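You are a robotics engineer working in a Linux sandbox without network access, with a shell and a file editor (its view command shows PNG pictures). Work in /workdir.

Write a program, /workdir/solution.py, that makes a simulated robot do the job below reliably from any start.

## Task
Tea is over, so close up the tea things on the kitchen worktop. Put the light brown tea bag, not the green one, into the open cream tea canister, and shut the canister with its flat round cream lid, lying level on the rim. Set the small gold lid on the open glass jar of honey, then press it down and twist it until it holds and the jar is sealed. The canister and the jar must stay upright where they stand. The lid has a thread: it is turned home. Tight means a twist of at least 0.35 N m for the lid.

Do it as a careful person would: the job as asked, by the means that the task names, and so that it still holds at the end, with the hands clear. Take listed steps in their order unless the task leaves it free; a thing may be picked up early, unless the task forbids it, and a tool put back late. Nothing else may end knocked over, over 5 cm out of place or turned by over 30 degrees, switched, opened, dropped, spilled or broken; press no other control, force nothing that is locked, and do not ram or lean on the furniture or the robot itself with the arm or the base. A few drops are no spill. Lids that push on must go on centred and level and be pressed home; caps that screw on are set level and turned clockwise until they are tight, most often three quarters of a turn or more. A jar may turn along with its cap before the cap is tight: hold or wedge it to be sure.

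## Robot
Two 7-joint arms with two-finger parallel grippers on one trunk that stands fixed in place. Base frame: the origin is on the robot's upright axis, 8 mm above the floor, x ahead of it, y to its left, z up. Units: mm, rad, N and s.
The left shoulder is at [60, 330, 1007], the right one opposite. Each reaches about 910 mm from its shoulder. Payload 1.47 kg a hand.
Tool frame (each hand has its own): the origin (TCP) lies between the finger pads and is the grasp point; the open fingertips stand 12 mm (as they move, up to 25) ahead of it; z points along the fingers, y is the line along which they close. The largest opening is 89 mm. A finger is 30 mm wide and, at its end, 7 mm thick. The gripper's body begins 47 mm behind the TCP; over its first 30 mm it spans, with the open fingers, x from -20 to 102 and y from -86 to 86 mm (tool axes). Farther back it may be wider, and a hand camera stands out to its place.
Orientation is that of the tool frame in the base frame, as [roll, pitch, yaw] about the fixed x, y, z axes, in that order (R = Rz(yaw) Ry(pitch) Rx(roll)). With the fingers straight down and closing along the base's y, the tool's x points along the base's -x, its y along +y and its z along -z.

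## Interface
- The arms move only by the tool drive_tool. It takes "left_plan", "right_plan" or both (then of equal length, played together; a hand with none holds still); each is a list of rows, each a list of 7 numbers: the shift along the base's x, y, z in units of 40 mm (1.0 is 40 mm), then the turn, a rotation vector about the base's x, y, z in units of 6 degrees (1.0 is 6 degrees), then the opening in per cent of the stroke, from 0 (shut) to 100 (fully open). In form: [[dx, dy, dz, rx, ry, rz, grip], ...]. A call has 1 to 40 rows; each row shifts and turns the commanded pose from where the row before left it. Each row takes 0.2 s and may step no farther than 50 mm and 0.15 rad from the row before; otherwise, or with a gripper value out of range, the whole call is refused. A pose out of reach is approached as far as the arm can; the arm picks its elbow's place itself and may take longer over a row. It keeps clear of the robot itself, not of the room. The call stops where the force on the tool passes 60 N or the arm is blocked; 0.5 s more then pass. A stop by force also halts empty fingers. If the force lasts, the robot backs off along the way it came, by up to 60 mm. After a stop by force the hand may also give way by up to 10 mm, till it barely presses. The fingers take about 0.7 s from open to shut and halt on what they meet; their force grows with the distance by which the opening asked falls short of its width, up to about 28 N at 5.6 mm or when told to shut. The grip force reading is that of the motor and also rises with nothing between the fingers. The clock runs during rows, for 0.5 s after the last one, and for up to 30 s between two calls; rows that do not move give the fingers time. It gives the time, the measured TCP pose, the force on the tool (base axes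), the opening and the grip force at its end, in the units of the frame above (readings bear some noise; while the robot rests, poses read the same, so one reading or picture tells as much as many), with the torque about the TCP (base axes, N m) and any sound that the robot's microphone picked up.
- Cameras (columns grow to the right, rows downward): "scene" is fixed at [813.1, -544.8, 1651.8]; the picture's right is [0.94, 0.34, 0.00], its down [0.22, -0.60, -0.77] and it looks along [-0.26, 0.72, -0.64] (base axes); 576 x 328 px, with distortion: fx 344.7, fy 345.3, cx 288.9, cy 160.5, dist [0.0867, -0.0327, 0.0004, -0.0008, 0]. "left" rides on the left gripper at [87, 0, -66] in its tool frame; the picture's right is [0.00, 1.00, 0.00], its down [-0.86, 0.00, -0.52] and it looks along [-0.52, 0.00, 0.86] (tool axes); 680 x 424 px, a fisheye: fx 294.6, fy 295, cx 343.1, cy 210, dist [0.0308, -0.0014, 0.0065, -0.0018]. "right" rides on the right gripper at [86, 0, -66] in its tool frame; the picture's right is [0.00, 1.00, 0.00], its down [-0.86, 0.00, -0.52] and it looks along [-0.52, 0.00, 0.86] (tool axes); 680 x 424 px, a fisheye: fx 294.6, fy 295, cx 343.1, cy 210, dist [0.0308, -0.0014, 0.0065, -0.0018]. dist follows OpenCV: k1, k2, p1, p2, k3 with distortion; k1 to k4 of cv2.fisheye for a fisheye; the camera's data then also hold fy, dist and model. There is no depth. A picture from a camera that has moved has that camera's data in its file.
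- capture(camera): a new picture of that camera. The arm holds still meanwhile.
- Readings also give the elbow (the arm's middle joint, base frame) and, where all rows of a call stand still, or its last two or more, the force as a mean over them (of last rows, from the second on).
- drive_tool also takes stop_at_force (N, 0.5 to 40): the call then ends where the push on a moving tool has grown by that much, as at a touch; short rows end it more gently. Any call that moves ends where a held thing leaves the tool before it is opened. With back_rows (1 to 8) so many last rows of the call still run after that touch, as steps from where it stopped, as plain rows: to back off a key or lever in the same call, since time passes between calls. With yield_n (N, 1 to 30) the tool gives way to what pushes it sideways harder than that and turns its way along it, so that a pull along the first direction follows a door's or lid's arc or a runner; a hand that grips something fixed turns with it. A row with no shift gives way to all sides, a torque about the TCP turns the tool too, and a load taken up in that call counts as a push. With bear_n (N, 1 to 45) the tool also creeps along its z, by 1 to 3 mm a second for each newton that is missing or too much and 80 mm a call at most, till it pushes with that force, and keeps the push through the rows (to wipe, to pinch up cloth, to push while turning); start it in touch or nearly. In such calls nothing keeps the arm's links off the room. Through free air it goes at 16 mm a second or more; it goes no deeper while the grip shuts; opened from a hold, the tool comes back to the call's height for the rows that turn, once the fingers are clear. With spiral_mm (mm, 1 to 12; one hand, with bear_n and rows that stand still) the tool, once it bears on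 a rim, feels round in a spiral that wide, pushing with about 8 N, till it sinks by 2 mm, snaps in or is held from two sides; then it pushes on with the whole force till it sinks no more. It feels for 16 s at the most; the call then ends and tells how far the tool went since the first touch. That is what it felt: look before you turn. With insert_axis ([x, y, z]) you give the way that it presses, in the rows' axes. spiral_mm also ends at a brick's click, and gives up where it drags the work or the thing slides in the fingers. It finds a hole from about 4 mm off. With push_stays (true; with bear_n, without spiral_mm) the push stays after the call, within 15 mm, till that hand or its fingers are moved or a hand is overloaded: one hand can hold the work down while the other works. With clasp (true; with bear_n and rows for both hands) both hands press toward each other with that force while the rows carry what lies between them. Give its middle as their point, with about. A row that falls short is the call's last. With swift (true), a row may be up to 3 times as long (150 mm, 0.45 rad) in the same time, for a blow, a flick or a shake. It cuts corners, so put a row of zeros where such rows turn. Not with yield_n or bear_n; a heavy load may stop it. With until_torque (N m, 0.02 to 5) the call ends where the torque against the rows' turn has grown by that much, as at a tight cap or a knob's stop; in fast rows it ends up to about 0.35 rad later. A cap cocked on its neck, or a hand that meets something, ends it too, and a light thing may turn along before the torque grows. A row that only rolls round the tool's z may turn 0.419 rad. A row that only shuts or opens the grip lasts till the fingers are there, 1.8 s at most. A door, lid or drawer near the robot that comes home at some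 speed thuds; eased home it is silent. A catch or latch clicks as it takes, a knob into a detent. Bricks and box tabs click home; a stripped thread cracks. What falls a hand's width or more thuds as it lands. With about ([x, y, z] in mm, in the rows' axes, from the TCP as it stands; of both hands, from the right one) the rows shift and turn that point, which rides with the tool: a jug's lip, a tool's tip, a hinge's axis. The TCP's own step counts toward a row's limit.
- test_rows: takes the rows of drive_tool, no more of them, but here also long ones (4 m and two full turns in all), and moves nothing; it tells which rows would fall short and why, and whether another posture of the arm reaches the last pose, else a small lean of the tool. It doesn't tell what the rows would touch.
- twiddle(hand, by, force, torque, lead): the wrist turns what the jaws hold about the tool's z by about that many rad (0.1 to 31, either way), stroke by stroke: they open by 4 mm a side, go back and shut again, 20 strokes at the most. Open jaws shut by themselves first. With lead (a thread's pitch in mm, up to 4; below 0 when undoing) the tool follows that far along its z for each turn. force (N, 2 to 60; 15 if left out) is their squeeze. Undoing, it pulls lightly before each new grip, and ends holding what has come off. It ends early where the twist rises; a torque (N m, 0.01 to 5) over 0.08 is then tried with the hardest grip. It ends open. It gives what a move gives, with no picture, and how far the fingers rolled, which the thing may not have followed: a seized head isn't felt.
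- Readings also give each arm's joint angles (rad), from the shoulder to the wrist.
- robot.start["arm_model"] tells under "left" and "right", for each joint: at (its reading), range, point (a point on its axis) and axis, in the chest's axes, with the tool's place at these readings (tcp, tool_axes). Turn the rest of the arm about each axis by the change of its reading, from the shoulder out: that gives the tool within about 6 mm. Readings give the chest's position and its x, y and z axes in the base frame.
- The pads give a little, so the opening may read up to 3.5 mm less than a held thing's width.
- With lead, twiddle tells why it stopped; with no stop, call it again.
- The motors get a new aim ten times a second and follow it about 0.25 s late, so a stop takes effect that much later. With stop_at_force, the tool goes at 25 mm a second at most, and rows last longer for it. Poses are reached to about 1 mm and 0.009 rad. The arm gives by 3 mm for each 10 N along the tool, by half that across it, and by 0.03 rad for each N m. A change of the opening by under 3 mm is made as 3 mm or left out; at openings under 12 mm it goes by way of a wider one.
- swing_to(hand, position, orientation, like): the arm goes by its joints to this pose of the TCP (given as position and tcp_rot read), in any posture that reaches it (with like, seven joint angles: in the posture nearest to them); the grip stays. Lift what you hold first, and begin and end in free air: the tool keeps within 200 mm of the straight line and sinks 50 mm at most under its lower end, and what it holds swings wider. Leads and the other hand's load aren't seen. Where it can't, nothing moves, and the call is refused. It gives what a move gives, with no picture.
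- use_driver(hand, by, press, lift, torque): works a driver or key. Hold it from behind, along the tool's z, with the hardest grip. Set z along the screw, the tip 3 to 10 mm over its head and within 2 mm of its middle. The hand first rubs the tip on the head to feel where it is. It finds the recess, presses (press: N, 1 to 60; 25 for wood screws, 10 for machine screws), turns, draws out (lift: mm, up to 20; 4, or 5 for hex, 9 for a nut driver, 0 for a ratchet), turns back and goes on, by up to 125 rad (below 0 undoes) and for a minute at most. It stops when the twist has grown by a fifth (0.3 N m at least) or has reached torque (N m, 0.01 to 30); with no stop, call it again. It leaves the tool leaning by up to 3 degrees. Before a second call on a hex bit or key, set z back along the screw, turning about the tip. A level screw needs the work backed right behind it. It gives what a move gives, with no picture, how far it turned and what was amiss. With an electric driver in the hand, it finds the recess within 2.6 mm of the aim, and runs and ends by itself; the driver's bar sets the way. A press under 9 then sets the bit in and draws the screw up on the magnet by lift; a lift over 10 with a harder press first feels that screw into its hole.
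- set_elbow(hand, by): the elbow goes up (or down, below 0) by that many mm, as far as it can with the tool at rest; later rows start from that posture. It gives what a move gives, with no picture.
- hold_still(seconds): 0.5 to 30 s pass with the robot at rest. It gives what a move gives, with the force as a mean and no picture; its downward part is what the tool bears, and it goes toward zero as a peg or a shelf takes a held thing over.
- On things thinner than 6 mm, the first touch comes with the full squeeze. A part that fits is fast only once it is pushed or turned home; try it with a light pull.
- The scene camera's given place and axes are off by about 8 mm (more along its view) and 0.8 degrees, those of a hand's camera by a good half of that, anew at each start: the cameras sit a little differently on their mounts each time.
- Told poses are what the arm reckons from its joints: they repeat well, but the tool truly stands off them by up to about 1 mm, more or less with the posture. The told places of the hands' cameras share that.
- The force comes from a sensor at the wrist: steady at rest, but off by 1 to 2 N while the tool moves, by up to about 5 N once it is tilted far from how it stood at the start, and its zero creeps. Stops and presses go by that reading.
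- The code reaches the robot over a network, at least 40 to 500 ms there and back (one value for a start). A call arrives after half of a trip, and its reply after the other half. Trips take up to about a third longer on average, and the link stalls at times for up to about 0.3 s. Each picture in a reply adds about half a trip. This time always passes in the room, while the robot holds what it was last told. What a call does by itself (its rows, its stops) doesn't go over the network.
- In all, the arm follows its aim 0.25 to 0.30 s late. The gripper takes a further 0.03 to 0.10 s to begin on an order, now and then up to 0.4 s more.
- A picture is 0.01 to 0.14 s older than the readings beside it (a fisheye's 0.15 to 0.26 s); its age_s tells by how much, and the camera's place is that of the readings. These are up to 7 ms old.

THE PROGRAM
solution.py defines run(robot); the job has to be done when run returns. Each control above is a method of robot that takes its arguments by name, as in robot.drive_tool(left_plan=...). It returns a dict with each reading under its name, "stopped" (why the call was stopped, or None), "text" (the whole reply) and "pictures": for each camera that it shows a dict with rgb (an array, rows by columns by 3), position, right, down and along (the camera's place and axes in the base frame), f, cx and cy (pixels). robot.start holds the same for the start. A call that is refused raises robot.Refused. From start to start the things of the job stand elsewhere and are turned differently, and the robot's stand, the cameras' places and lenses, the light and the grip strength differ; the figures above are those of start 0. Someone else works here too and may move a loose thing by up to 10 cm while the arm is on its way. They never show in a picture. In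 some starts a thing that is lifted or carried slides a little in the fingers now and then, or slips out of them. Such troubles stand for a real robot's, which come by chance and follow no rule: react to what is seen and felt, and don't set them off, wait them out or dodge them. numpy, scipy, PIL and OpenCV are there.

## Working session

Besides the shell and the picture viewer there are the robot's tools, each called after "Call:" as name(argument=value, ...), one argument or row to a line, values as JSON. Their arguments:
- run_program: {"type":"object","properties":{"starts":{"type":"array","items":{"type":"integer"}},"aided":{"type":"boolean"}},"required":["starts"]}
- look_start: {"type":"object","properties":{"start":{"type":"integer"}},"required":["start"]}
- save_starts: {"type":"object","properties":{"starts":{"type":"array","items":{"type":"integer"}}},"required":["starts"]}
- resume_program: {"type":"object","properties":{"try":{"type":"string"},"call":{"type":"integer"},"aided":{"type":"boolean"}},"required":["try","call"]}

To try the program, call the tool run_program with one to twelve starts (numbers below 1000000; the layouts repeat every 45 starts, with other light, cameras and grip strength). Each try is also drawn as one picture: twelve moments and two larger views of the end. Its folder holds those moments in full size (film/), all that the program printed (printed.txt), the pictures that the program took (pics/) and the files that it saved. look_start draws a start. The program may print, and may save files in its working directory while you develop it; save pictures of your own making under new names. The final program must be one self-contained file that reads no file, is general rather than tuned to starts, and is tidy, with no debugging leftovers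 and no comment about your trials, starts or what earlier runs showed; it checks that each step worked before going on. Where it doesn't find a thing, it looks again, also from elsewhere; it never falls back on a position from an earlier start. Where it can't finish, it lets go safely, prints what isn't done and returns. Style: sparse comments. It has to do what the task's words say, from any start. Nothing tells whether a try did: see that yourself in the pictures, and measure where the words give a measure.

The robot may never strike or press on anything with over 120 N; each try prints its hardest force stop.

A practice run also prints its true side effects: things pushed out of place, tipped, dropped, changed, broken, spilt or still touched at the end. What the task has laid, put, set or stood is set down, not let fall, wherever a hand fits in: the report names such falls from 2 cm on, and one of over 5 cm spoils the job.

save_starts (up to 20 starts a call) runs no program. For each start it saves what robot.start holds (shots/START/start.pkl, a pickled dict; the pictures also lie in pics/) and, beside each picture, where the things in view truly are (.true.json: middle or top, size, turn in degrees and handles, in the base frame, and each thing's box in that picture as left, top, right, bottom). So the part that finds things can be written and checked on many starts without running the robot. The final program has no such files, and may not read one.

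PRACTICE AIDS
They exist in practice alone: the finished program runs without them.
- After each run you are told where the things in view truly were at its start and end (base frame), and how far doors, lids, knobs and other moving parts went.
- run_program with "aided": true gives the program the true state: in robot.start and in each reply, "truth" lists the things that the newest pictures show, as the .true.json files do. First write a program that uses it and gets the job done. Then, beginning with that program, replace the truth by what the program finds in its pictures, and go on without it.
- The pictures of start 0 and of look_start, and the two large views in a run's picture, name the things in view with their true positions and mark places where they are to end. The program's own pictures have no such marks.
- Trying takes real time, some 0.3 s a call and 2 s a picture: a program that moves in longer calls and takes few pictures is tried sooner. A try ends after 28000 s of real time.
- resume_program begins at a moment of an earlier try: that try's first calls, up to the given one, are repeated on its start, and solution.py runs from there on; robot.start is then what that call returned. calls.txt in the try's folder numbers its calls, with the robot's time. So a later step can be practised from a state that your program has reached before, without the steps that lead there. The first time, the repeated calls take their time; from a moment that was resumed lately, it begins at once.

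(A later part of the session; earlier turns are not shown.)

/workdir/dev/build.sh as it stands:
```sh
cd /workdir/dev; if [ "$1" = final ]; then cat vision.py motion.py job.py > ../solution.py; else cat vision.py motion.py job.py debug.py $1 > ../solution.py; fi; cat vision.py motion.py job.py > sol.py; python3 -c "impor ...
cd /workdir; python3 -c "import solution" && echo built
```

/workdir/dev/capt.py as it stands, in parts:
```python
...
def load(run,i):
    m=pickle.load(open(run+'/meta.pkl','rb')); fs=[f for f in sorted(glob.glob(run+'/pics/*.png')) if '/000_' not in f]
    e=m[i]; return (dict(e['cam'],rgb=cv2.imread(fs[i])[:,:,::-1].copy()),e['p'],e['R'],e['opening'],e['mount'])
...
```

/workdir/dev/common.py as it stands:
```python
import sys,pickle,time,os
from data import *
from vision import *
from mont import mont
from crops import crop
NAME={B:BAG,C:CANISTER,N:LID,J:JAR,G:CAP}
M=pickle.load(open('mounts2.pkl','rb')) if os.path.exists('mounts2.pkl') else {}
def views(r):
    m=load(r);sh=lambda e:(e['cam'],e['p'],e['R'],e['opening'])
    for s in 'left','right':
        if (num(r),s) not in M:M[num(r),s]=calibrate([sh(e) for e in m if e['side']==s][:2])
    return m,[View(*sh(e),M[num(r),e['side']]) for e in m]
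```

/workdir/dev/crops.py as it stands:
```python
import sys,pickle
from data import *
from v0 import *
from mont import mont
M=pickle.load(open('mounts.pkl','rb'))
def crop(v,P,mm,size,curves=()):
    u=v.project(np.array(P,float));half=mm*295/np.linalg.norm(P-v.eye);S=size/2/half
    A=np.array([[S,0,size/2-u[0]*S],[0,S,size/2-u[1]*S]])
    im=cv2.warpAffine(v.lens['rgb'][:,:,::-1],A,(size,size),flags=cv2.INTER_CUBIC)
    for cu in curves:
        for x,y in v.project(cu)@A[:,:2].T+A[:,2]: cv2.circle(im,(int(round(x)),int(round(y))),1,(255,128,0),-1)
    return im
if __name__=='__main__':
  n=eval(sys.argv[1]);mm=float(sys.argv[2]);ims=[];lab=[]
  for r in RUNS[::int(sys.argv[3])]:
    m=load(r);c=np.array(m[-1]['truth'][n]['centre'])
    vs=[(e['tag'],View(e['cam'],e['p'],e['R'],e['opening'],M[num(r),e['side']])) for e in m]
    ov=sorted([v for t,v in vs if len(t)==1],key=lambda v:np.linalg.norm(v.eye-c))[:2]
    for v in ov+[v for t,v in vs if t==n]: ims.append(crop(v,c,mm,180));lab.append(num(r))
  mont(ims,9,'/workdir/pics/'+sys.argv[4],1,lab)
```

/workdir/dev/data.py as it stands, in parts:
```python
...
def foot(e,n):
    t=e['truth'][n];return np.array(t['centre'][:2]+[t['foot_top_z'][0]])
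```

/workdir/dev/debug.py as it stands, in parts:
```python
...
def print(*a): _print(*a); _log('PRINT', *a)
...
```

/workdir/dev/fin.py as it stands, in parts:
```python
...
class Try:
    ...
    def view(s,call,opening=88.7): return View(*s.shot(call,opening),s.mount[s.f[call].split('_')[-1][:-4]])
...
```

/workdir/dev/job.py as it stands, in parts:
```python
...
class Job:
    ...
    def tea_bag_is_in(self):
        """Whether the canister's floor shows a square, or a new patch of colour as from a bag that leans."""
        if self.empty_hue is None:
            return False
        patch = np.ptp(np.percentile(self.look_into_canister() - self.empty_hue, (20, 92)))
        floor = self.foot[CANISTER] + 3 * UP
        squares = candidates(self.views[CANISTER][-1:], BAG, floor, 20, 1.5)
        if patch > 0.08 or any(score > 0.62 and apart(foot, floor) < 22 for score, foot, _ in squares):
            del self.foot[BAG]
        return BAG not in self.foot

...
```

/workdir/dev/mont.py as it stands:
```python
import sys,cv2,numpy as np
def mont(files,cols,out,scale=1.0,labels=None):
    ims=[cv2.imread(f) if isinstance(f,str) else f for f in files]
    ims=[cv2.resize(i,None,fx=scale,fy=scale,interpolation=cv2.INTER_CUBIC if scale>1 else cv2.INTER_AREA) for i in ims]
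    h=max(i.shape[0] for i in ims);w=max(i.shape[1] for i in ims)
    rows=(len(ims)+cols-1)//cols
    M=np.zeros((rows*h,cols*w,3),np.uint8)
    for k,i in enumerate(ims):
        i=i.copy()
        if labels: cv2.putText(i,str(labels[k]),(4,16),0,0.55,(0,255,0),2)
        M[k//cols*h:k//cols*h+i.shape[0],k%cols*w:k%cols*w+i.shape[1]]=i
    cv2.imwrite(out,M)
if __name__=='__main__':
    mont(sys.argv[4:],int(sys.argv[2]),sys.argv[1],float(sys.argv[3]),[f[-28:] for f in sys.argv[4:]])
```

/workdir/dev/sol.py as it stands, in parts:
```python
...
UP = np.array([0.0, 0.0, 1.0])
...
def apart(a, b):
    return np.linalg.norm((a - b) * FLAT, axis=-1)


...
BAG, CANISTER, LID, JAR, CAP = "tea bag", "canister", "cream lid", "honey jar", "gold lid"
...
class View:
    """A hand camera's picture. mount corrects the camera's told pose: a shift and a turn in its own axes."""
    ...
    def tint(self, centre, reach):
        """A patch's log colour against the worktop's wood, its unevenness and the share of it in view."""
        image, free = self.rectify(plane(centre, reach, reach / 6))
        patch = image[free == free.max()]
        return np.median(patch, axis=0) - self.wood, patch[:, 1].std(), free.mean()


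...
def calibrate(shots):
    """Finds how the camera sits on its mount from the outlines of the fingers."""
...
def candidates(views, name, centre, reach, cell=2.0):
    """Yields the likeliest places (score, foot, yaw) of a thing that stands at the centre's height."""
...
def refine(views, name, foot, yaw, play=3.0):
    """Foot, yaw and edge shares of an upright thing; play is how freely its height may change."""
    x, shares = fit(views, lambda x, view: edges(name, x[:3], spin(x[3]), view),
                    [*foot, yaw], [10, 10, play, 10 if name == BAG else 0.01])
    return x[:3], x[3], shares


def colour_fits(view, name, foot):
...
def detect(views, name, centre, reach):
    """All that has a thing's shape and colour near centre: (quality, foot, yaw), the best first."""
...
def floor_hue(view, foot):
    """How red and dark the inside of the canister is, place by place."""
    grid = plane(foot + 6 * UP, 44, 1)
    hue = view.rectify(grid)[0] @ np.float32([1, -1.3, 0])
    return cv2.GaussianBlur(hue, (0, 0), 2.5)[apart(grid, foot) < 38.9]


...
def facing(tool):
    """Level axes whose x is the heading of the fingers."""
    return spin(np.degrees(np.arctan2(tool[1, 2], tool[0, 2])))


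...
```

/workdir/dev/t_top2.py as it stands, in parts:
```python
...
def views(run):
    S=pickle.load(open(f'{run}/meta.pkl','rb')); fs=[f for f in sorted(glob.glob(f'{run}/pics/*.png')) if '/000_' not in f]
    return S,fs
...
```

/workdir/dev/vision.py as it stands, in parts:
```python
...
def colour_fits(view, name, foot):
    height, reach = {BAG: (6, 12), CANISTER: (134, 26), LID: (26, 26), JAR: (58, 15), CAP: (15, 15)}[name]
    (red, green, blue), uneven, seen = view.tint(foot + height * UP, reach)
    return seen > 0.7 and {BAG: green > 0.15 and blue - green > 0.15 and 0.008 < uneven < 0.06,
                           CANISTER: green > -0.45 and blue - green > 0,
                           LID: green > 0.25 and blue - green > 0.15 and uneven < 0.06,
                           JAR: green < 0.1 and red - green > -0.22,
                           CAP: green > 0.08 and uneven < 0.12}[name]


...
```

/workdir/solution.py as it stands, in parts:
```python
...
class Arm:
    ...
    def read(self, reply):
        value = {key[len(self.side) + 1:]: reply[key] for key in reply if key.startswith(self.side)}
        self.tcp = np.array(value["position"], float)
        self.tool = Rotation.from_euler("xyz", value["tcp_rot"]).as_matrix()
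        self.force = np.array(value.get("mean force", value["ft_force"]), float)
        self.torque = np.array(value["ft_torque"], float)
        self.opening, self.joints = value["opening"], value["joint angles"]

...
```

View /workdir/dev/o.png

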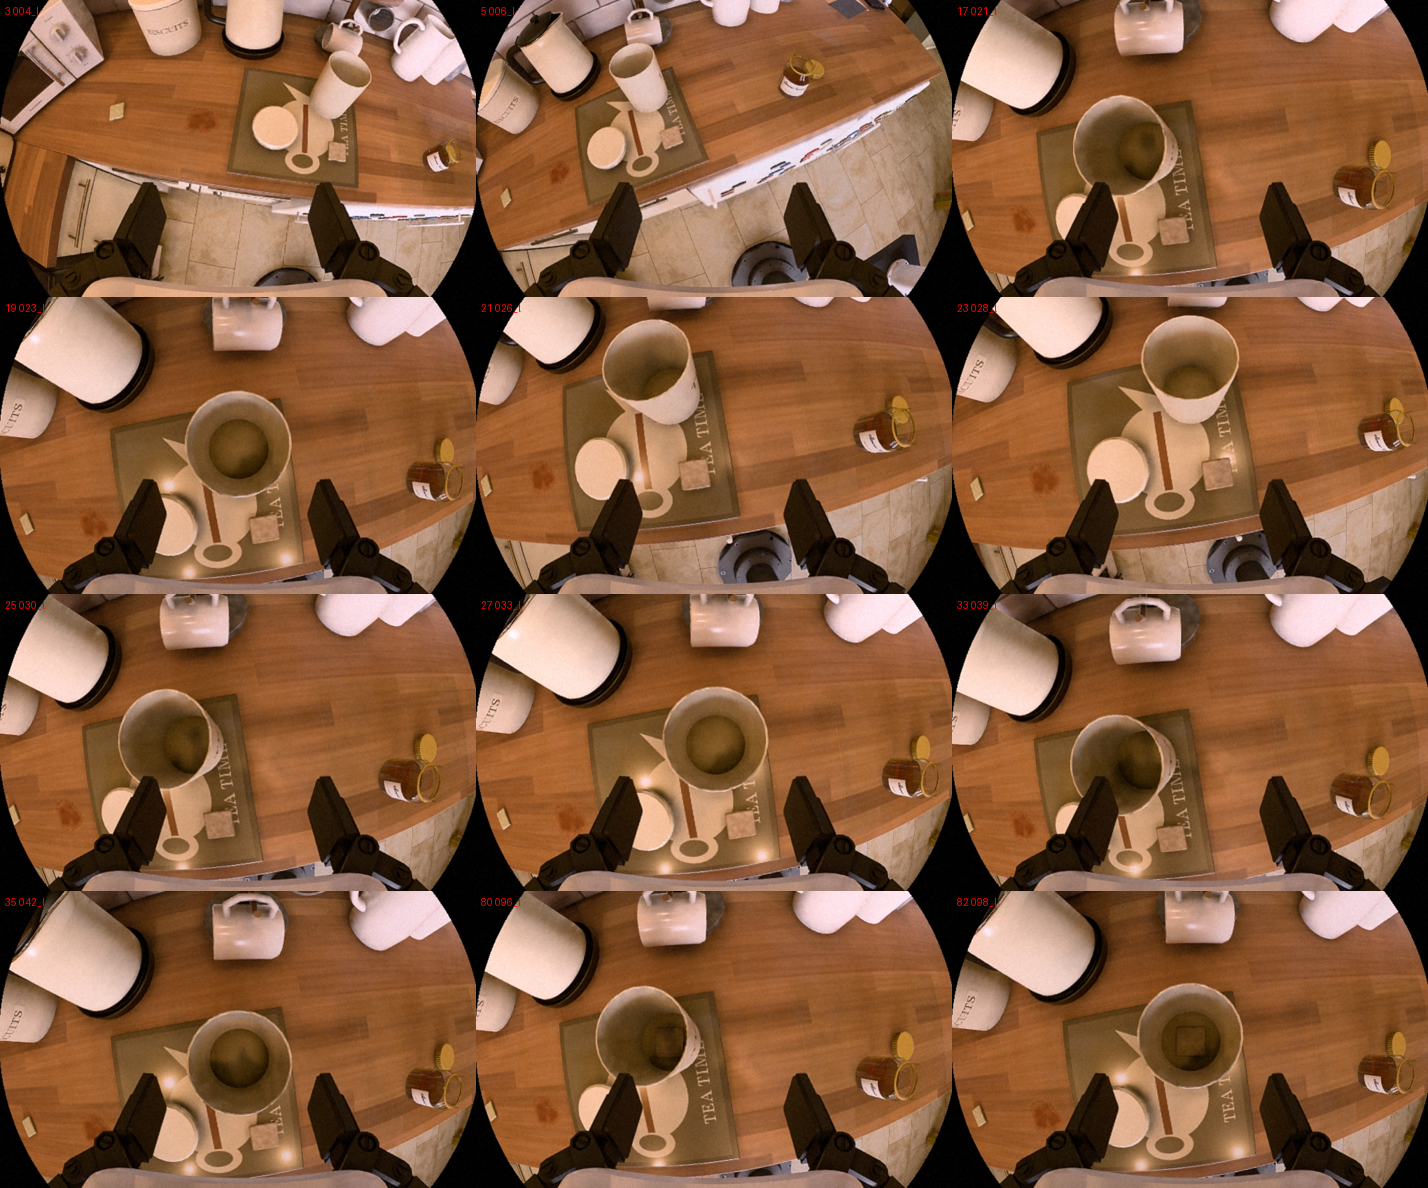

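```bash
cd /workdir/dev; cat > t_331.py <<'E'
from fin import *
t=Try('150_start331380'); foot=np.array([808,300,907.])
for a,b in ((17,19),(21,23),(25,27),(29,31),(33,35),(39,41),(80,82),(84,86),(88,90),(92,94),(96,98)):
    vs=[t.view(a),t.view(b)]
    c=list(candidates(vs,CANISTER,foot,130))
    print(a,b,[(round(s,2),f) for s,f,_ in c[:2]],'det',[(round(q,2),f) for q,f,_ in detect(vs,CANISTER,foot,130)])
    for v in vs:
        x,u,s=v.tint(foot+134*UP,26); print('     ',np.round(x,2).tolist(),round(float(u),2),round(float(s),2), colour_fits(v,CANISTER,foot))
    if c: print('      shares',refine(vs,CANISTER,c[0][1],0)[2].round(2).tolist())
E
python3 t_331.py; cat t_detect.py; cat data.py | head -50
```

```text
17 19 [(np.float64(0.6), array([806., 300., 907.]))] det []
      [-0.3700000047683716, -0.2199999988079071, -0.27000001072883606] 0.13 1.0 False
      [-0.2199999988079071, -0.09000000357627869, -0.1599999964237213] 0.18 1.0 False
      shares [0.9, 0.88]
21 23 [(np.float64(0.6), array([808., 302., 907.]))] det [(np.float64(0.53), array([808.2, 301.7, 906.5]))]
      [-0.23000000417232513, -0.09000000357627869, -0.0] 0.22 1.0 True
      [-0.18000000715255737, -0.019999999552965164, 0.03999999910593033] 0.2 1.0 True
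      shares [0.86, 0.88]
25 27 [(np.float64(0.59), array([806., 302., 907.]))] det []
      [-0.3799999952316284, -0.23000000417232513, -0.27000001072883606] 0.13 1.0 False
      [-0.20999999344348907, -0.07000000029802322, -0.11999999731779099] 0.17 1.0 False
      shares [0.93, 0.91]
29 31 [(np.float64(0.58), array([808., 300., 907.]))] det [(np.float64(0.54), array([808. , 301.2, 906.3]))]
      [-0.3100000023841858, -0.17000000178813934, -0.1899999976158142] 0.13 1.0 False
      [-0.23000000417232513, -0.07999999821186066, -0.07999999821186066] 0.11 1.0 True
      shares [0.91, 0.94]
33 35 [(np.float64(0.61), array([806., 300., 907.]))] det []
      [-0.5099999904632568, -0.3499999940395355, -0.4399999976158142] 0.19 0.84 False
      [-0.3799999952316284, -0.23999999463558197, -0.28999999165534973] 0.22 1.0 False
      shares [0.89, 0.83]
39 41 [(np.float64(0.59), array([806., 300., 907.]))] det []
      [-0.3799999952316284, -0.23000000417232513, -0.2800000011920929] 0.12 1.0 False
      [-0.2199999988079071, -0.07000000029802322, -0.12999999523162842] 0.16 1.0 False
      shares [0.92, 0.89]
80 82 [(np.float64(0.58), array([806., 302., 907.]))] det []
      [-0.4300000071525574, -0.28999999165534973, -0.3499999940395355] 0.15 1.0 False
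      [-0.3799999952316284, -0.25, -0.36000001430511475] 0.19 1.0 False
      shares [0.94, 0.91]
84 86 [(np.float64(0.6), array([806., 302., 907.]))] det [(np.float64(0.53), array([808. , 301.5, 906.8]))]
      [-0.23999999463558197, -0.10000000149011612, -0.029999999329447746] 0.24 1.0 True
      [-0.1899999976158142, -0.05000000074505806, 0.019999999552965164] 0.22 1.0 True
      shares [0.89, 0.88]
88 90 [(np.float64(0.59), array([806., 302., 907.]))] det []
      [-0.41999998688697815, -0.2800000011920929, -0.3499999940395355] 0.15 1.0 False
      [-0.3799999952316284, -0.23000000417232513, -0.3400000035762787] 0.2 1.0 False
      shares [0.96, 0.96]
92 94 [(np.float64(0.56), array([808., 302., 907.]))] det []
      [-0.3499999940395355, -0.2199999988079071, -0.23999999463558197] 0.15 1.0 False
      [-0.3199999928474426, -0.1899999976158142, -0.23999999463558197] 0.14 1.0 False
      shares [0.91, 0.95]
96 98 [(np.float64(0.6), array([806., 300., 907.]))] det []
      [-0.6000000238418579, -0.44999998807907104, -0.49000000953674316] 0.22 0.85 False
      [-0.5, -0.3499999940395355, -0.4300000071525574] 0.24 1.0 False
      shares [0.93, 0.86]
from common import *
from multiprocessing import Pool
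cv2.setNumThreads(1)
t=time.time()
for r in RUNS:views(r)
pickle.dump(M,open('mounts2.pkl','wb'));M0=pickle.load(open('mounts_true.pkl','rb'));D=np.array([M[k]-M0[k] for k in M]);print(D.mean(0),D.std(0),np.abs(D).max(0),time.time()-t)
def job(r):
    m,vs=views(r);out='%2d '%num(r);t=time.time();z=worktop_height([vs[:2],vs[2:4]]);out+='%3.0f'%(z-foot(m[-1],C)[2]);E=[]
    for n in NAME:
        c=foot(m[-1],n)
        for f in detect([v for e,v in zip(m,vs) if len(e['tag'])==1],NAME[n],*((np.array([700,0,z+4]),650) if n!=B else (foot(m[-1],C),300))),detect([v for e,v in zip(m,vs) if e['tag']==n],NAME[n],c+[5,5,1],130):
            ok=[np.linalg.norm(x[1]-c)<8 for x in f];E.append(f[0][1]-c if f and ok[0] else [np.nan]*3)
            out+=' %2.0f/%2.0f'%(100*max([x[0] for x,o in zip(f,ok) if o]+[0]),100*max([x[0] for x,o in zip(f,ok) if not o]+[0]))
        out+=' |'
    return out+' %.0f'%(time.time()-t),E
print(*NAME.values());EE=[]
for o,E in Pool(2).imap(job,RUNS):print(o);EE.append(E)
print(np.c_[np.nanmean(EE,0),np.nanstd(EE,0)])
import pickle,glob,os,cv2,numpy as np
np.set_printoptions(precision=2,suppress=True,linewidth=200)
N='tea canister lid';B='breakfast tea bag';C='tea canister';J='clover honey jar';G='lid'
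RUNS=sorted(glob.glob('/workdir/runs/019_start*')+glob.glob('/workdir/runs/020_start*'),key=lambda s:int(s.split('start')[1]))
def load(run):
    m=pickle.load(open(run+'/meta.pkl','rb'))
    fs=sorted(f for f in glob.glob(run+'/pics/*.png') if not os.path.basename(f).startswith('000'))
    for e,f in zip(m,fs):
        e['cam']['rgb']=cv2.imread(f)[:,:,::-1].copy();e['file']=f
    return m
def num(run): return int(run.split('start')[1])
def foot(e,n):
    t=e['truth'][n];return np.array(t['centre'][:2]+[t['foot_top_z'][0]])
```

```bash
cd /workdir; ls runs | sed 's/_start.*//' | sort | uniq -c | awk '$1>=4{printf "%s:%s ", $2,$1}'; echo; ls runs/150_start331380 runs/124_start100037; ls shots | tr '\n' ' '; cat dev/common.py; cat dev/debug.py; nproc; for r in $(ls runs | sed 's/_start.*//' | sort | uniq -c | awk '$1>=4{print $2}'); do d=$(ls -d runs/${r}_* | head -1); [ -f $d/meta.pkl ] && echo -n "$r:meta " || echo -n "$r:- "; done
```

```text
011:6 016:4 019:12 020:12 021:4 022:4 023:6 024:6 026:8 028:8 037:5 038:10 040:8 045:12 053:12 054:12 070:4 072:12 073:12 086:12 087:12 088:12 096:12 102:6 103:12 104:12 106:12 113:12 123:10 124:12 140:10 149:10 150:12 
runs/124_start100037:
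calls.txt
film
film.png
pics
printed.txt
solution.py

runs/150_start331380:
calls.txt
film
film.png
pics
printed.txt
solution.py
0 1 10 11 12 13 14 15 1503 16 17 18 19 2 20 21 22 23 24 25 26 27 28 29 3 30 31 32 33 331380 34 3422 35 36 37 38 39 4 40 41 42 43 44 45 46 46662 47 48 49 5 50 51 52 53 54 55 56 57 58 59 6 7 8 9 import sys,pickle,time,os
from data import *
from vision import *
from mont import mont
from crops import crop
NAME={B:BAG,C:CANISTER,N:LID,J:JAR,G:CAP}
M=pickle.load(open('mounts2.pkl','rb')) if os.path.exists('mounts2.pkl') else {}
def views(r):
    m=load(r);sh=lambda e:(e['cam'],e['p'],e['R'],e['opening'])
    for s in 'left','right':
        if (num(r),s) not in M:M[num(r),s]=calibrate([sh(e) for e in m if e['side']==s][:2])
    return m,[View(*sh(e),M[num(r),e['side']]) for e in m]


# ======== development hooks
import pickle, sys, traceback
np.set_printoptions(precision=1, suppress=True, linewidth=220)
_N = {BAG: 'breakfast tea bag', CANISTER: 'tea canister', LID: 'tea canister lid', JAR: 'clover honey jar', CAP: 'lid'}
_T, _L, _S = {}, [], []
def _log(*a): _L.append(' '.join(str(x) for x in a))
def _true(name):
    t = _T.get(_N[name])
    return np.array(t['centre']) - SIZE[name][1] / 2 * UP if t else np.full(3, np.nan)
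def _where(): return '<'.join(f'{f.name}' for f in traceback.extract_stack()[::-1] if f.name[0] not in '_<' and f.filename == traceback.extract_stack()[-1].filename)[:48]
_drive, _run, _note, _still, _refine, _tilted, _chk = Arm.drive, run, Job.note, Job.still_there, refine, fit_tilted, Job.check_hold
def _d(self, *a, **k):
    p = self.tcp; r = _drive(self, *a, **k)
    _log(self.side[0], _where(), 'p', self.tcp, 'd', self.tcp - p, 'F', self.force, 'Tz %.2f' % self.torque[2], 'op', self.opening, 'G', self.squeeze, 'q', self.q, r[28:70]); return r
_read = Arm.read
def _r(self, reply): _read(self, reply); self.squeeze = reply[self.side + '_gripper_force']; self.q = np.array(reply[self.side + '_joint angles'])
def _shot(self):
    r = self.robot.capture(camera=self.side)
    for t in r.get('truth', []): _T[t['name']] = t
    c = dict(r['pictures'][self.side]); c.pop('rgb')
    _S.append(dict(tag=_where(), side=self.side, p=self.tcp, R=self.tool, opening=self.opening, cam=c, truth=dict(_T), mount=self.mount, foot=dict(_J[0].foot)))
    _log('SHOT', len(_S) - 1, *[f"{n}:{_T[_N[n]]['centre']}/{_T[_N[n]]['yaw']}/{_T[_N[n]]['tilt']}" for n in _N if _N[n] in _T])
    return r['pictures'][self.side], self.tcp, self.tool, self.opening
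def _n(self, views, name, *a):
    r = _note(self, views, name, *a); _log('NOTE', name, r, self.foot.get(name), 'err', self.foot[name] - _true(name) if r else ''); return r
def _ref(*a):
    r = _refine(*a); _last[:] = r[2]; return r
def _til(*a):
    r = _tilted(*a); _last.append(r[2]); return r
def _s(self, name, view):
    r = _still(self, name, view); _log('STILL', name, r, ['%.2f' % s for s in _last], 'err', self.foot[name] - _true(name)); return r
def _c(self, arm, name, view):
    _last.clear(); h = self.held; _chk(self, arm, name, view); r = self.held; ax = arm.tool @ r[1]
    _log('HELD', name, r[0], 'from', h[0], 'share %.2f' % max(_last), 'tilt %.1f' % np.degrees(np.arcsin(-ax[2, 0])), _T.get(_N[name], {}).get('tilt'), 'err', (arm.tcp + arm.tool @ r[0] + SIZE[name][1] / 2 * (ax[:, 2] - UP) - _true(name)) @ facing(arm.tool))
def _wrap(name, show):
    f = getattr(Job, name)
    def g(self, *a):
        r = f(self, *a); _log('CALL', name, show(self, a, r)); return r
    setattr(Job, name, g)
_wrap('feel_lid', lambda s, a, r: np.array(r[0]))
_wrap('plan_hold', lambda s, a, r: r and (r[0] - s.foot[JAR], np.array(r[2]), a[0].side))
_wrap('look_into_canister', lambda s, a, r: s.empty_hue is not None and '%.3f' % np.ptp(np.percentile(r - s.empty_hue, (20, 92))))
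_wrap('release', lambda s, a, r: [(a[0].tcp - s.over(a[0], v, 0, 0, 0)[0]) @ facing(a[0].tool) for v in (JAR,) if apart(a[0].tcp, s.foot[v]) < 50])
for _k in 'tea_bag_is_in cream_lid_is_on cream_lid_is_home gold_lid_is_on jar_is_sealed'.split(): _wrap(_k, lambda s, a, r: r)
_wrap('make_stroke', lambda s, a, r: '%.0f:%.0f' % (s.turned, 100 * r))
_wrap('wring', lambda s, a, r: '%s:%.0f' % (a[2], 100 * r))
_wrap('sight_jar', lambda s, a, r: (r - _true(JAR), _last))
_init, _J, _last = Job.__init__, [], []
def _in(self, robot): _init(self, robot); _J[:] = [self]
Arm.drive, Arm.read, Arm.shot, Job.note, Job.still_there, refine, fit_tilted, Job.check_hold, Job.__init__ = _d, _r, _shot, _n, _s, _ref, _til, _c, _in
_print = print
def print(*a): _print(*a); _log('PRINT', *a)
def run(robot):
    try:
        _run(robot)
    except Exception:
        print(traceback.format_exc()[-900:])
    finally:
        open('log.txt', 'w').write('\n'.join(_L)); pickle.dump(_S, open('meta.pkl', 'wb'))
    for a in _J[0].arms:
      with suppress(Exception):
        a.move(a.shoulder + [400, 0, 250], attitude(0, 30)); a.move(a.shoulder + [280, 0, 250], attitude(0, -15))
2
011:- 016:- 019:meta 020:meta 021:meta 022:meta 023:- 024:meta 026:meta 028:meta 037:meta 038:meta 040:meta 045:meta 053:meta 054:meta 070:meta 072:meta 073:meta 086:meta 087:meta 088:- 096:- 102:meta 103:- 104:- 106:- 113:meta 123:meta 124:- 140:meta 149:meta 150:- 
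```

```bash
cd /workdir/dev; cat > colstat.py <<'E'
import pickle,glob,os,sys
from sol import *
from multiprocessing import Pool
cv2.setNumThreads(1)
RUNS=[r for k in '038 040 045 053 054 070 072 073 086 087 102 113 123 140 149'.split() for r in sorted(glob.glob(f'/workdir/runs/{k}_start*')) if os.path.exists(r+'/meta.pkl')]
def job(r):
    m=pickle.load(open(r+'/meta.pkl','rb')); fs=sorted(f for f in glob.glob(r+'/pics/*.png') if not os.path.basename(f).startswith('000')); out=[]
    if len(fs)!=len(m): return [('BAD',r,len(fs),len(m))]
    def V(i):
        e=m[i]; c=dict(e['cam']); c['rgb']=cv2.imread(fs[i])[:,:,::-1].copy(); return View(c,e['p'],e['R'],e['opening'],e['mount'])
    i=0
    while i<len(m)-2:
        if m[i]['tag'].startswith(('look<views_of','shot<look<views_of')) and m[i+1]['tag']==m[i]['tag'] and 'foot' in m[i]:
            vs=[V(i),V(i+1)]; F=m[i+2]['foot']; tag=m[i]['tag']
            aim=m[i+1]['p']+45*facing(m[i+1]['R'])[:,0]
            names=[n for n in F if ('is_on' not in tag or n in (LID,CAP))]
            n=min(names,key=lambda n:apart(F[n],aim))
            c=list(candidates(vs,n,F[n],10))
            if c:
                f,y,sh=refine(vs,n,c[0][1],c[0][2]); h,re={BAG:(6,12),CANISTER:(134,26),LID:(26,26),JAR:(58,15),CAP:(15,15)}[n]
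                out.append((n,r.split('/')[-1],i,'is_on' in tag,c[0][0],sh,[(*t[0],t[1],t[2]) for t in (v.tint(f+h*UP,re) for v in vs)],[bool(colour_fits(v,n,f)) for v in vs]))
            i+=2
        else: i+=1
    return out
if __name__=='__main__':
    O=sum(Pool(2).map(job,RUNS),[]); pickle.dump(O,open('colstat.pkl','wb')); print(len(RUNS),len(O),[o for o in O if o[0]=='BAD'])
E
python3 - <<'E'
import pickle,glob
for k in '038','053','087','113':
    m=pickle.load(open(glob.glob(f'/workdir/runs/{k}_*/meta.pkl')[0],'rb')); print(k,list(m[0]),[e['tag'] for e in m[6:10]])
E
time python3 colstat.py
```

```text
038 ['tag', 'side', 'p', 'R', 'opening', 'cam', 'truth', 'mount', 'foot'] ['look<views_of<find<look_into_canister<g<put_in_t', 'look<views_of<find<look_into_canister<g<put_in_t', 'look<views_of<find<reach_for<pick<put_in_tea_bag', 'look<views_of<find<reach_for<pick<put_in_tea_bag']
053 ['tag', 'side', 'p', 'R', 'opening', 'cam', 'truth', 'mount', 'foot'] ['look<views_of<find<look_into_canister<g<put_in_t', 'look<views_of<find<look_into_canister<g<put_in_t', 'look<views_of<find<reach_for<pick<put_in_tea_bag', 'look<views_of<find<reach_for<pick<put_in_tea_bag']
087 ['tag', 'side', 'p', 'R', 'opening', 'cam', 'truth', 'mount', 'foot'] ['look<views_of<find<look_into_canister<g<put_in_t', 'look<views_of<find<look_into_canister<g<put_in_t', 'look<views_of<find<reach_for<pick<put_in_tea_bag', 'look<views_of<find<reach_for<pick<put_in_tea_bag']
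113 ['tag', 'side', 'p', 'R', 'opening', 'cam', 'truth', 'mount', 'foot'] ['look<views_of<find<set_on_gold_lid<guarded<accom', 'look<views_of<find<set_on_gold_lid<guarded<accom', 'look<views_of<find<reach_for<pick<set_on_gold_li', 'look<views_of<find<reach_for<pick<set_on_gold_li']
154 1199 []
real	0m38.436s
user	1m4.762s
sys	0m2.566s
```

```bash
cd /workdir/dev; cat > colstat2.py <<'E'
import pickle,numpy as np
np.set_printoptions(precision=2,suppress=True,linewidth=200)
O=pickle.load(open('colstat.pkl','rb'))
P=(0,1,5,50,95,99,100)
for n in sorted({o[0] for o in O}):
  for on in (False,True):
    S=[o for o in O if o[0]==n and o[3]==on]
    if not S: continue
    T=np.array([o[6] for o in S]); ok=np.array([any(o[7]) for o in S])
    print(n,'on' if on else '',len(S),'rejected',(~ok).sum(),[(o[1],o[2]) for o in S if not any(o[7])][:8])
    print('   score',np.percentile([o[4] for o in S],P),'share',np.percentile([o[5].max() for o in S],P), 'q',np.percentile([o[4]*o[5].mean() for o in S],P))
    print('   green max',np.percentile(T[:,:,1].max(1),P),' min',np.percentile(T[:,:,1].min(1),P))
    print('   b-g max',np.percentile((T[:,:,2]-T[:,:,1]).max(1),P),' r-g max',np.percentile((T[:,:,0]-T[:,:,1]).max(1),P))
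    print('   uneven min',np.percentile(T[:,:,3].min(1),P)*10)
E
python3 colstat2.py
```

```text
canister  227 rejected 0 []
   score [0.43 0.44 0.54 0.65 0.68 0.69 0.69] share [0.62 0.68 0.8  0.93 0.97 0.99 0.99] q [0.24 0.27 0.37 0.59 0.64 0.65 0.65]
   green max [-0.28 -0.25 -0.2  -0.03  0.15  0.21  0.35]  min [-0.32 -0.29 -0.25 -0.14 -0.    0.04  0.11]
   b-g max [0.03 0.09 0.15 0.34 0.6  0.64 0.75]  r-g max [-0.3  -0.25 -0.24 -0.18 -0.12 -0.1  -0.1 ]
   uneven min [0.92 0.98 1.05 1.32 1.81 2.03 2.5 ]
cream lid  139 rejected 0 []
   score [0.69 0.73 0.76 0.85 0.92 0.93 0.94] share [0.82 0.86 0.87 0.94 1.   1.   1.  ] q [0.54 0.56 0.61 0.78 0.9  0.92 0.94]
   green max [0.39 0.41 0.46 0.54 0.64 0.66 0.68]  min [0.38 0.39 0.43 0.52 0.61 0.63 0.65]
   b-g max [0.37 0.4  0.44 0.61 0.97 1.14 1.16]  r-g max [-0.5  -0.43 -0.35 -0.27 -0.2  -0.19 -0.18]
   uneven min [0.01 0.02 0.03 0.06 0.09 0.12 0.15]
cream lid on 142 rejected 3 [('073_start412', 25), ('073_start422', 21), ('073_start422', 32)]
   score [0.57 0.6  0.62 0.78 0.86 0.87 0.88] share [0.65 0.66 0.74 0.89 0.96 0.98 0.99] q [0.41 0.44 0.46 0.62 0.76 0.79 0.81]
   green max [0.45 0.47 0.49 0.59 0.72 0.73 0.73]  min [-0.83  0.42  0.47  0.56  0.71  0.72  0.72]
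   b-g max [0.24 0.3  0.37 0.58 0.89 0.99 1.02]  r-g max [-0.45 -0.36 -0.31 -0.24 -0.18 -0.16 -0.14]
   uneven min [0.03 0.04 0.05 0.11 0.21 0.28 0.3 ]
gold lid  172 rejected 0 []
   score [0.68 0.7  0.74 0.82 0.89 0.9  0.9 ] share [0.93 0.94 0.95 1.   1.   1.   1.  ] q [0.62 0.63 0.67 0.74 0.79 0.81 0.82]
   green max [0.29 0.3  0.34 0.45 0.53 0.56 0.59]  min [0.25 0.27 0.31 0.4  0.49 0.53 0.55]
   b-g max [-0.12 -0.08 -0.01  0.23  0.51  0.57  0.63]  r-g max [-0.27 -0.24 -0.2  -0.14 -0.07 -0.06 -0.06]
   uneven min [0.08 0.1  0.1  0.15 0.23 0.26 0.27]
gold lid on 231 rejected 0 []
   score [0.55 0.6  0.65 0.84 0.9  0.91 0.92] share [0.7  0.78 0.87 0.97 1.   1.   1.  ] q [0.28 0.51 0.54 0.78 0.87 0.9  0.91]
   green max [0.21 0.22 0.3  0.4  0.51 0.54 0.55]  min [-0.79  0.11  0.21  0.34  0.45  0.48  0.48]
   b-g max [-0.2  -0.17 -0.14  0.1   0.42  0.51  0.55]  r-g max [-0.22 -0.21 -0.19 -0.12 -0.06 -0.05 -0.04]
   uneven min [0.03 0.04 0.05 0.09 0.16 0.21 0.62]
honey jar  162 rejected 0 []
   score [0.46 0.5  0.53 0.61 0.72 0.74 0.76] share [0.62 0.64 0.69 0.76 0.85 0.89 0.89] q [0.3  0.32 0.37 0.44 0.54 0.58 0.59]
   green max [-0.59 -0.58 -0.55 -0.47 -0.38 -0.35 -0.33]  min [-0.68 -0.6  -0.58 -0.49 -0.4  -0.37 -0.35]
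   b-g max [-0.34 -0.29 -0.25  0.02  0.31  0.36  0.53]  r-g max [0.05 0.07 0.1  0.17 0.25 0.26 0.3 ]
   uneven min [0.18 0.18 0.22 1.09 1.98 2.11 2.15]
tea bag  126 rejected 0 []
   score [0.55 0.59 0.63 0.69 0.8  0.9  0.92] share [0.88 0.88 0.92 0.97 1.   1.   1.  ] q [0.49 0.53 0.58 0.64 0.75 0.9  0.92]
   green max [0.22 0.23 0.27 0.35 0.45 0.49 0.56]  min [0.16 0.18 0.22 0.31 0.39 0.46 0.53]
   b-g max [0.2  0.21 0.27 0.44 0.71 0.78 0.81]  r-g max [-0.33 -0.25 -0.23 -0.17 -0.12 -0.11 -0.09]
   uneven min [0.17 0.18 0.2  0.28 0.35 0.39 0.41]
```

```bash
cd /workdir/dev; time python3 t_detect.py > det_before.txt 2>&1; cp vision.py vision_v150.py; cp job.py job_v150.py
sed -i 's/CANISTER: green > -0.45 and blue - green > 0,/CANISTER: green > -0.6 and blue - green > -0.25,/; s/BAG: green > 0.15 and blue - green > 0.15 and/BAG: green > 0.1 and blue - green > 0.08 and/' vision.py; python3 t_detect.py > det_after.txt 2>&1; head -3 det_before.txt | tail -2; diff <(cut -c1-82 det_before.txt) <(cut -c1-82 det_after.txt) | grep '^[<>]' | head -80
cat > t_331b.py <<'E'
from fin import *
t=Try('150_start331380')
for n,f,h,r,cs in ((BAG,(681,265,907.),6,12,(3,5,23,55,57,60)),(LID,(693,418,907.),26,26,(3,5,21,23))):
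  for c in cs:
    x,u,s=t.view(c).tint(np.array(f)+h*UP,r); print(n,c,'g %.2f b-g %.2f u %.3f s %.1f'%(x[1],x[2]-x[1],u,s))
E
python3 t_331b.py
```

```text
tea bag canister cream lid honey jar gold lid
 0  -1 72/ 0 61/ 0 | 36/ 0 39/ 0 | 85/ 0 83/ 0 | 37/ 0 38/ 0 | 64/ 0 76/ 0 | 7
tea bag 3 g 0.42 b-g 0.33 u 0.030 s 1.0
tea bag 5 g 0.42 b-g 0.27 u 0.031 s 1.0
tea bag 23 g 0.30 b-g 0.27 u 0.045 s 1.0
tea bag 55 g 0.32 b-g 0.25 u 0.037 s 1.0
tea bag 57 g 0.37 b-g 0.27 u 0.032 s 1.0
tea bag 60 g 0.12 b-g 0.25 u 0.073 s 1.0
cream lid 3 g 0.64 b-g 0.35 u 0.011 s 1.0
cream lid 5 g 0.63 b-g 0.30 u 0.010 s 1.0
cream lid 21 g 0.66 b-g 0.35 u 0.009 s 1.0
cream lid 23 g 0.66 b-g 0.36 u 0.015 s 0.9
real	1m29.861s
user	2m44.938s
sys	0m5.202s
```

```bash
cd /workdir/dev; diff vision.py vision_v150.py; cat det_after.txt | sed -n 2,47p | awk '{print}' | cut -c1-80
```

```text
283,284c283,284
<     return seen > 0.7 and {BAG: green > 0.1 and blue - green > 0.08 and 0.008 < uneven < 0.06,
<                            CANISTER: green > -0.6 and blue - green > -0.25,
---
>     return seen > 0.7 and {BAG: green > 0.15 and blue - green > 0.15 and 0.008 < uneven < 0.06,
>                            CANISTER: green > -0.45 and blue - green > 0,
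tea bag canister cream lid honey jar gold lid
 0  -1 72/ 0 61/ 0 | 36/ 0 39/ 0 | 85/ 0 83/ 0 | 37/ 0 38/ 0 | 64/ 0 76/ 0 | 7
 1  -3 67/ 0 70/ 0 | 50/ 0 41/ 0 | 85/ 0 83/ 0 | 70/ 0 45/ 0 |  0/ 0 70/ 0 | 8
 2  -2 71/ 0 58/ 0 | 41/ 0 40/ 0 | 87/ 0 72/ 0 | 63/ 0 42/ 0 | 79/ 0 80/ 0 | 7
 3   0 67/ 0 63/ 0 | 38/ 0 29/ 0 | 86/ 0 81/ 0 | 32/ 0 41/ 0 | 66/ 0 74/ 0 | 7
 4   0 76/ 0 65/ 0 | 45/ 0 45/ 0 | 88/ 0 73/ 0 | 48/ 0 35/ 0 | 84/ 0 88/ 0 | 7
 5  -1 73/ 0 53/ 0 | 38/ 0 41/ 0 | 84/ 0 63/ 0 | 59/ 0 35/ 0 | 73/ 0 82/ 0 | 7
 6   0 73/ 0 55/ 0 | 47/ 0 46/ 0 | 85/ 0 75/ 0 | 46/ 0 30/ 0 | 75/43 89/ 0 | 7
 7  -1 72/ 0 56/ 0 | 40/ 0 41/ 0 | 85/ 0 72/ 0 | 36/ 0 37/ 0 | 69/ 0 65/ 0 | 7
 8  -1 74/ 0 53/ 0 | 49/ 0 41/ 0 | 91/ 0 87/ 0 | 38/ 0 37/ 0 | 76/ 0 87/ 0 | 7
12  -1 70/ 0 54/ 0 | 43/ 0 41/ 0 | 88/ 0 74/ 0 | 48/ 0 34/ 0 | 75/ 0 73/ 0 | 7
16   0 59/ 0 59/ 0 | 29/ 0 46/ 0 | 72/ 0 50/ 0 | 50/ 0 36/ 0 | 86/ 0 89/ 0 | 7
17  -1 71/ 0 65/ 0 | 40/ 0 52/ 0 | 88/ 0 76/ 0 | 52/ 0 34/ 0 | 76/ 0 74/ 0 | 7
19   0 55/ 0 66/ 0 | 52/ 0 44/ 0 | 79/ 0 73/ 0 | 46/ 0 40/ 0 | 73/ 0 91/ 0 | 7
21  -1 56/ 0 70/ 0 | 33/ 0 36/ 0 | 76/ 0 58/ 0 | 48/ 0 43/ 0 | 76/ 0 91/ 0 | 7
23   1 72/ 0 65/ 0 | 40/ 0 44/ 0 | 87/ 0 82/ 0 | 45/ 0 46/ 0 | 73/ 0 70/ 0 | 7
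26   2 40/ 0 53/ 0 | 41/ 0 50/ 0 | 83/ 0 68/ 0 | 43/ 0 41/ 0 | 68/ 0 85/ 0 | 7
27   0 71/ 0 61/ 0 | 24/ 0 39/ 0 | 81/ 0 64/ 0 | 41/ 0 28/ 0 | 75/ 0 73/ 0 | 7
28  -1 56/ 0 61/ 0 | 39/ 0 45/ 0 | 83/ 0 61/ 0 | 45/ 0 32/ 0 | 74/35 89/ 0 | 7
31   0 71/ 0 57/ 0 | 33/ 0 43/ 0 | 89/ 0 67/ 0 | 36/ 0 42/ 0 | 68/ 0 87/ 0 | 7
33  -1 72/ 0 63/ 0 | 46/ 0 40/ 0 | 86/ 0 69/ 0 | 36/ 0 41/ 0 | 76/ 0 85/ 0 | 7
34  -2 75/ 0 52/ 0 | 46/ 0 36/ 0 | 84/ 0 55/ 0 | 55/ 0 42/ 0 | 84/ 0 88/ 0 | 7
37  -1 63/ 0 57/ 0 | 49/ 0 48/ 0 | 85/ 0 85/ 0 | 62/ 0 42/ 0 |  0/ 0 91/ 0 | 8
40  -1 75/ 0 60/ 0 | 39/ 0 48/ 0 | 88/ 0 70/ 0 | 39/ 0 45/ 0 | 72/ 0 81/ 0 | 7
44  -2 74/ 0 65/ 0 | 32/ 0 41/ 0 | 85/ 0 83/ 0 | 55/ 0 37/ 0 | 81/ 0 71/ 0 | 7
[[ 0.49  0.49  0.68  1.07  0.58  1.22]
 [ 0.62 -0.21  0.98  0.67  0.62  0.02]
 [ 0.79  0.19 -0.17  0.74  0.59  0.89]
 [ 0.02 -0.01  0.48  0.56  0.62  0.23]
 [ 1.24  0.28  0.12  0.81  0.45  1.05]
 [ 0.82 -0.19  0.91  0.64  0.55  0.07]
 [ 0.55  0.33  1.11  0.71  0.78  0.99]
 [-0.23 -0.04  0.97  0.69  0.8   0.06]
 [ 0.93  0.34  1.99  0.8   0.97  1.24]
 [ 0.54  0.26  0.93  0.49  0.88  0.03]]
```

```bash
cd /workdir/dev; sh build.sh final; cat > t_331c.py <<'E'
from fin import *
t=Try('150_start331380'); foot=np.array([808,300,907.])
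H=[]
for a,b in ((17,19),(25,27),(33,35),(80,82),(88,90),(96,98)):
    vs=[t.view(a),t.view(b)]; d=detect(vs,CANISTER,foot,130); f=d[0][1]; H.append(floor_hue(vs[1],f)); fl=f+3*UP
    print(a,b,[(round(q,2),f) for q,f,_ in d],'patch %.3f'%np.ptp(np.percentile(H[-1]-H[0],(20,92))),[(round(s,2),round(apart(x,fl))) for s,x,_ in candidates(vs[-1:],BAG,fl,20,1.5)][:2])
E
python3 t_331c.py
cat > widestat.py <<'E'
import pickle,glob,os,sys
from sol import *
from multiprocessing import Pool
cv2.setNumThreads(1)
RUNS=[r for k in '038 040 045 053 054 070 072 073 086 087 102 113 123 140 149'.split() for r in sorted(glob.glob(f'/workdir/runs/{k}_start*')) if os.path.exists(r+'/meta.pkl')]
def job(r):
    m=pickle.load(open(r+'/meta.pkl','rb')); fs=sorted(f for f in glob.glob(r+'/pics/*.png') if not os.path.basename(f).startswith('000')); out=[]
    if len(m)<8 or 'find_things' not in m[5]['tag']: return None
    k=next(i for i,e in enumerate(m) if 'find_things' not in e['tag']); F=m[k]['foot']
    def sh(i):
        e=m[i]; c=dict(e['cam']); c['rgb']=cv2.imread(fs[i])[:,:,::-1].copy(); return c,e['p'],e['R'],e['opening']
    vs=[]
    for o in (0,3):
        S=[sh(o+i) for i in range(3)]; mo=next((e['mount'] for e in m if e['side']==m[o]['side'] and e['mount'] is not None),None)
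        if mo is None: mo=calibrate(S)
        vs+=[View(*s,mo) for s in S[:2]]
    if CANISTER not in F or BAG not in F: return None
    z=F[CANISTER][2]; s=r.split('/')[-1]; flag=False
    for n,c,re in ((CANISTER,np.array([600,0,z]),750),(BAG,F[CANISTER],300)):
        d=detect(vs,n,c,re); ok=[apart(x[1],F[n])<10 for x in d]
        s+=' %s %s'%(n,[(round(float(x[0]),2),'ok' if o else x[1].round().tolist()) for x,o in zip(d,ok)]); flag|=not(ok and all(ok))
    return s if flag else ''
if __name__=='__main__':
    O=Pool(2).map(job,RUNS); print(sum(o is not None for o in O)); print('\n'.join(o for o in O if o))
E
time python3 widestat.py
```

```text
built
17 19 [(np.float64(0.54), array([807.9, 301.1, 907. ]))] patch 0.000 []
25 27 [(np.float64(0.54), array([808.1, 301.3, 907.3]))] patch 0.017 []
33 35 [(np.float64(0.54), array([808. , 301.3, 907. ]))] patch 0.087 [(np.float64(0.5), 25)]
80 82 [(np.float64(0.55), array([808. , 301.3, 906.9]))] patch 0.069 [(np.float64(0.75), 3)]
88 90 [(np.float64(0.57), array([807.9, 301.5, 906.9]))] patch 0.071 [(np.float64(0.67), 2)]
96 98 [(np.float64(0.56), array([807.8, 300.9, 907.4]))] patch 0.107 [(np.float64(0.65), 1)]
154
038_start121 canister [(0.3, 'ok')] tea bag [(0.76, 'ok'), (0.43, [569.0, 278.0, 914.0])]
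040_start121 canister [(0.31, 'ok')] tea bag [(0.76, 'ok'), (0.39, [569.0, 278.0, 912.0])]
070_start352 canister [(0.42, 'ok')] tea bag [(0.59, 'ok'), (0.47, [532.0, -441.0, 908.0])]
070_start397 canister [(0.37, 'ok')] tea bag [(0.56, 'ok'), (0.48, [532.0, -441.0, 908.0])]
087_start442 canister [(0.42, 'ok')] tea bag [(0.64, 'ok'), (0.48, [533.0, -442.0, 905.0])]
123_start622 canister [(0.44, 'ok')] tea bag [(0.65, 'ok'), (0.48, [532.0, -442.0, 906.0])]
149_start1072 canister [(0.51, 'ok')] tea bag [(0.63, 'ok'), (0.47, [533.0, -441.0, 908.0])]
real	4m37.302s
user	8m28.585s
sys	0m18.250s
```

```bash
cd /workdir/dev; cat > instat.py <<'E'
import pickle,glob,os,sys
from sol import *
from multiprocessing import Pool
cv2.setNumThreads(1)
RUNS=[r for k in '038 040 045 053 054 070 072 073 086 087 102'.split() for r in sorted(glob.glob(f'/workdir/runs/{k}_start*')) if os.path.exists(r+'/meta.pkl')]
def job(r):
    m=pickle.load(open(r+'/meta.pkl','rb')); fs=sorted(f for f in glob.glob(r+'/pics/*.png') if not os.path.basename(f).startswith('000'))
    I=[i for i,e in enumerate(m) if 'look_into_canister' in e['tag']]
    if len(I)<4: return None
    def V(i):
        e=m[i]; c=dict(e['cam']); c['rgb']=cv2.imread(fs[i])[:,:,::-1].copy(); return View(c,e['p'],e['R'],e['opening'],e['mount'])
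    o=[]
    for i in (I[1],I[-1]):
        v=V(i); f=m[min(i+1,len(m)-1)]['foot'][CANISTER]; fl=f+3*UP
        o.append((floor_hue(v,f),max([s for s,x,_ in candidates([v],BAG,fl,20,1.5) if apart(x,fl)<22]+[0])))
    return r.split('/')[-1],len(I),o[0][1],o[1][1],np.ptp(np.percentile(o[1][0]-o[0][0],(20,92)))
if __name__=='__main__':
    O=[o for o in Pool(2).map(job,RUNS) if o]; print(len(O),'empty square max',sorted(round(float(o[2]),2) for o in O)[-8:])
    for o in sorted(O,key=lambda o:max(o[3]/0.62,o[4]/0.08))[:14]: print(o[0],o[1],'square %.2f patch %.3f'%o[3:])
E
python3 instat.py
```

```text
102 empty square max [0.5, 0.5, 0.51, 0.51, 0.53, 0.54, 0.56, 0.59]
073_start418 4 square 0.65 patch 0.074
087_start442 4 square 0.66 patch 0.066
087_start460 4 square 0.66 patch 0.085
045_start234 4 square 0.69 patch 0.086
045_start238 4 square 0.68 patch 0.090
054_start306 4 square 0.71 patch 0.076
072_start402 4 square 0.73 patch 0.071
054_start309 4 square 0.75 patch 0.070
038_start217 4 square 0.76 patch 0.073
054_start303 4 square 0.76 patch 0.074
072_start407 4 square 0.76 patch 0.082
087_start451 4 square 0.68 patch 0.099
053_start295 4 square 0.77 patch 0.062
073_start412 4 square 0.77 patch 0.090
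```

```bash
cd /workdir/dev; python3 - <<'E'
s=open('job.py').read()
old='''        floor = self.foot[CANISTER] + 3 * UP
        squares = candidates(self.views[CANISTER][-1:], BAG, floor, 20, 1.5)
        if patch > 0.08 or any(score > 0.62 and apart(foot, floor) < 22 for score, foot, _ in squares):
'''
new='''        floor, enough = self.foot[CANISTER] + 3 * UP, 0.52 if patch > 0.045 else 0.62
        squares = candidates(self.views[CANISTER][-1:], BAG, floor, 20, 1.5)
        if patch > 0.08 or any(score > enough and apart(foot, floor) < 22 for score, foot, _ in squares):
'''
assert old in s; open('job.py','w').write(s.replace(old,new))
E
sh build.sh final; cp ../solution.py final_v151.py; diff final_v150.py final_v151.py
```

```text
built
283,284c283,284
<     return seen > 0.7 and {BAG: green > 0.15 and blue - green > 0.15 and 0.008 < uneven < 0.06,
<                            CANISTER: green > -0.45 and blue - green > 0,
---
>     return seen > 0.7 and {BAG: green > 0.1 and blue - green > 0.08 and 0.008 < uneven < 0.06,
>                            CANISTER: green > -0.6 and blue - green > -0.25,
872c872
<         floor = self.foot[CANISTER] + 3 * UP
---
>         floor, enough = self.foot[CANISTER] + 3 * UP, 0.52 if patch > 0.045 else 0.62
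874c874
<         if patch > 0.08 or any(score > 0.62 and apart(foot, floor) < 22 for score, foot, _ in squares):
---
>         if patch > 0.08 or any(score > enough and apart(foot, floor) < 22 for score, foot, _ in squares):
```

Call:
run_program(
  starts=[331380],
)

```text
start 331380: the program ran to its end; ended at 479 s after 281 calls; force stops 0; side effects: none; picture: runs/152_start331380/film.png
truly, at the start (base frame, mm): breakfast tea bag middle [681.0, 265.0, 910.0], turned 7.0 degrees; tea canister middle [808.0, 300.0, 974.0], turned 7.0 degrees; tea canister lid middle [693.0, 418.0, 920.0], turned 7.0 degrees; clover honey jar middle [734.0, -45.0, 963.0], turned -123.0 degrees
truly, at the end (base frame, mm): tea canister middle [815.0, 301.0, 974.0], turned 7.0 degrees; tea canister lid middle [816.0, 301.0, 1047.0], turned -3.0 degrees; clover honey jar middle [731.0, -45.0, 963.0], turned -125.0 degrees; small glass board middle [730.0, 362.0, 904.0], turned 7.0 degrees; lid middle [731.0, -45.0, 1016.0], turned 79.0 degrees
truly, parts that move: kettle lid turns from 0 (shut) to 82 (open) degrees: -0 at the start, -0 to -0 on the way, -0 at the end; cutlery unit right drawer slides from 0 (shut) to 417 (open) mm: 0 at the start, 0 to 0 on the way, 0 at the end; cutlery unit left drawer slides from 0 (shut) to 417 (open) mm: 0 at the start, 0 to 0 on the way, 0 at the end
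Done. The gold lid took a twist of 0.80 N m.
```

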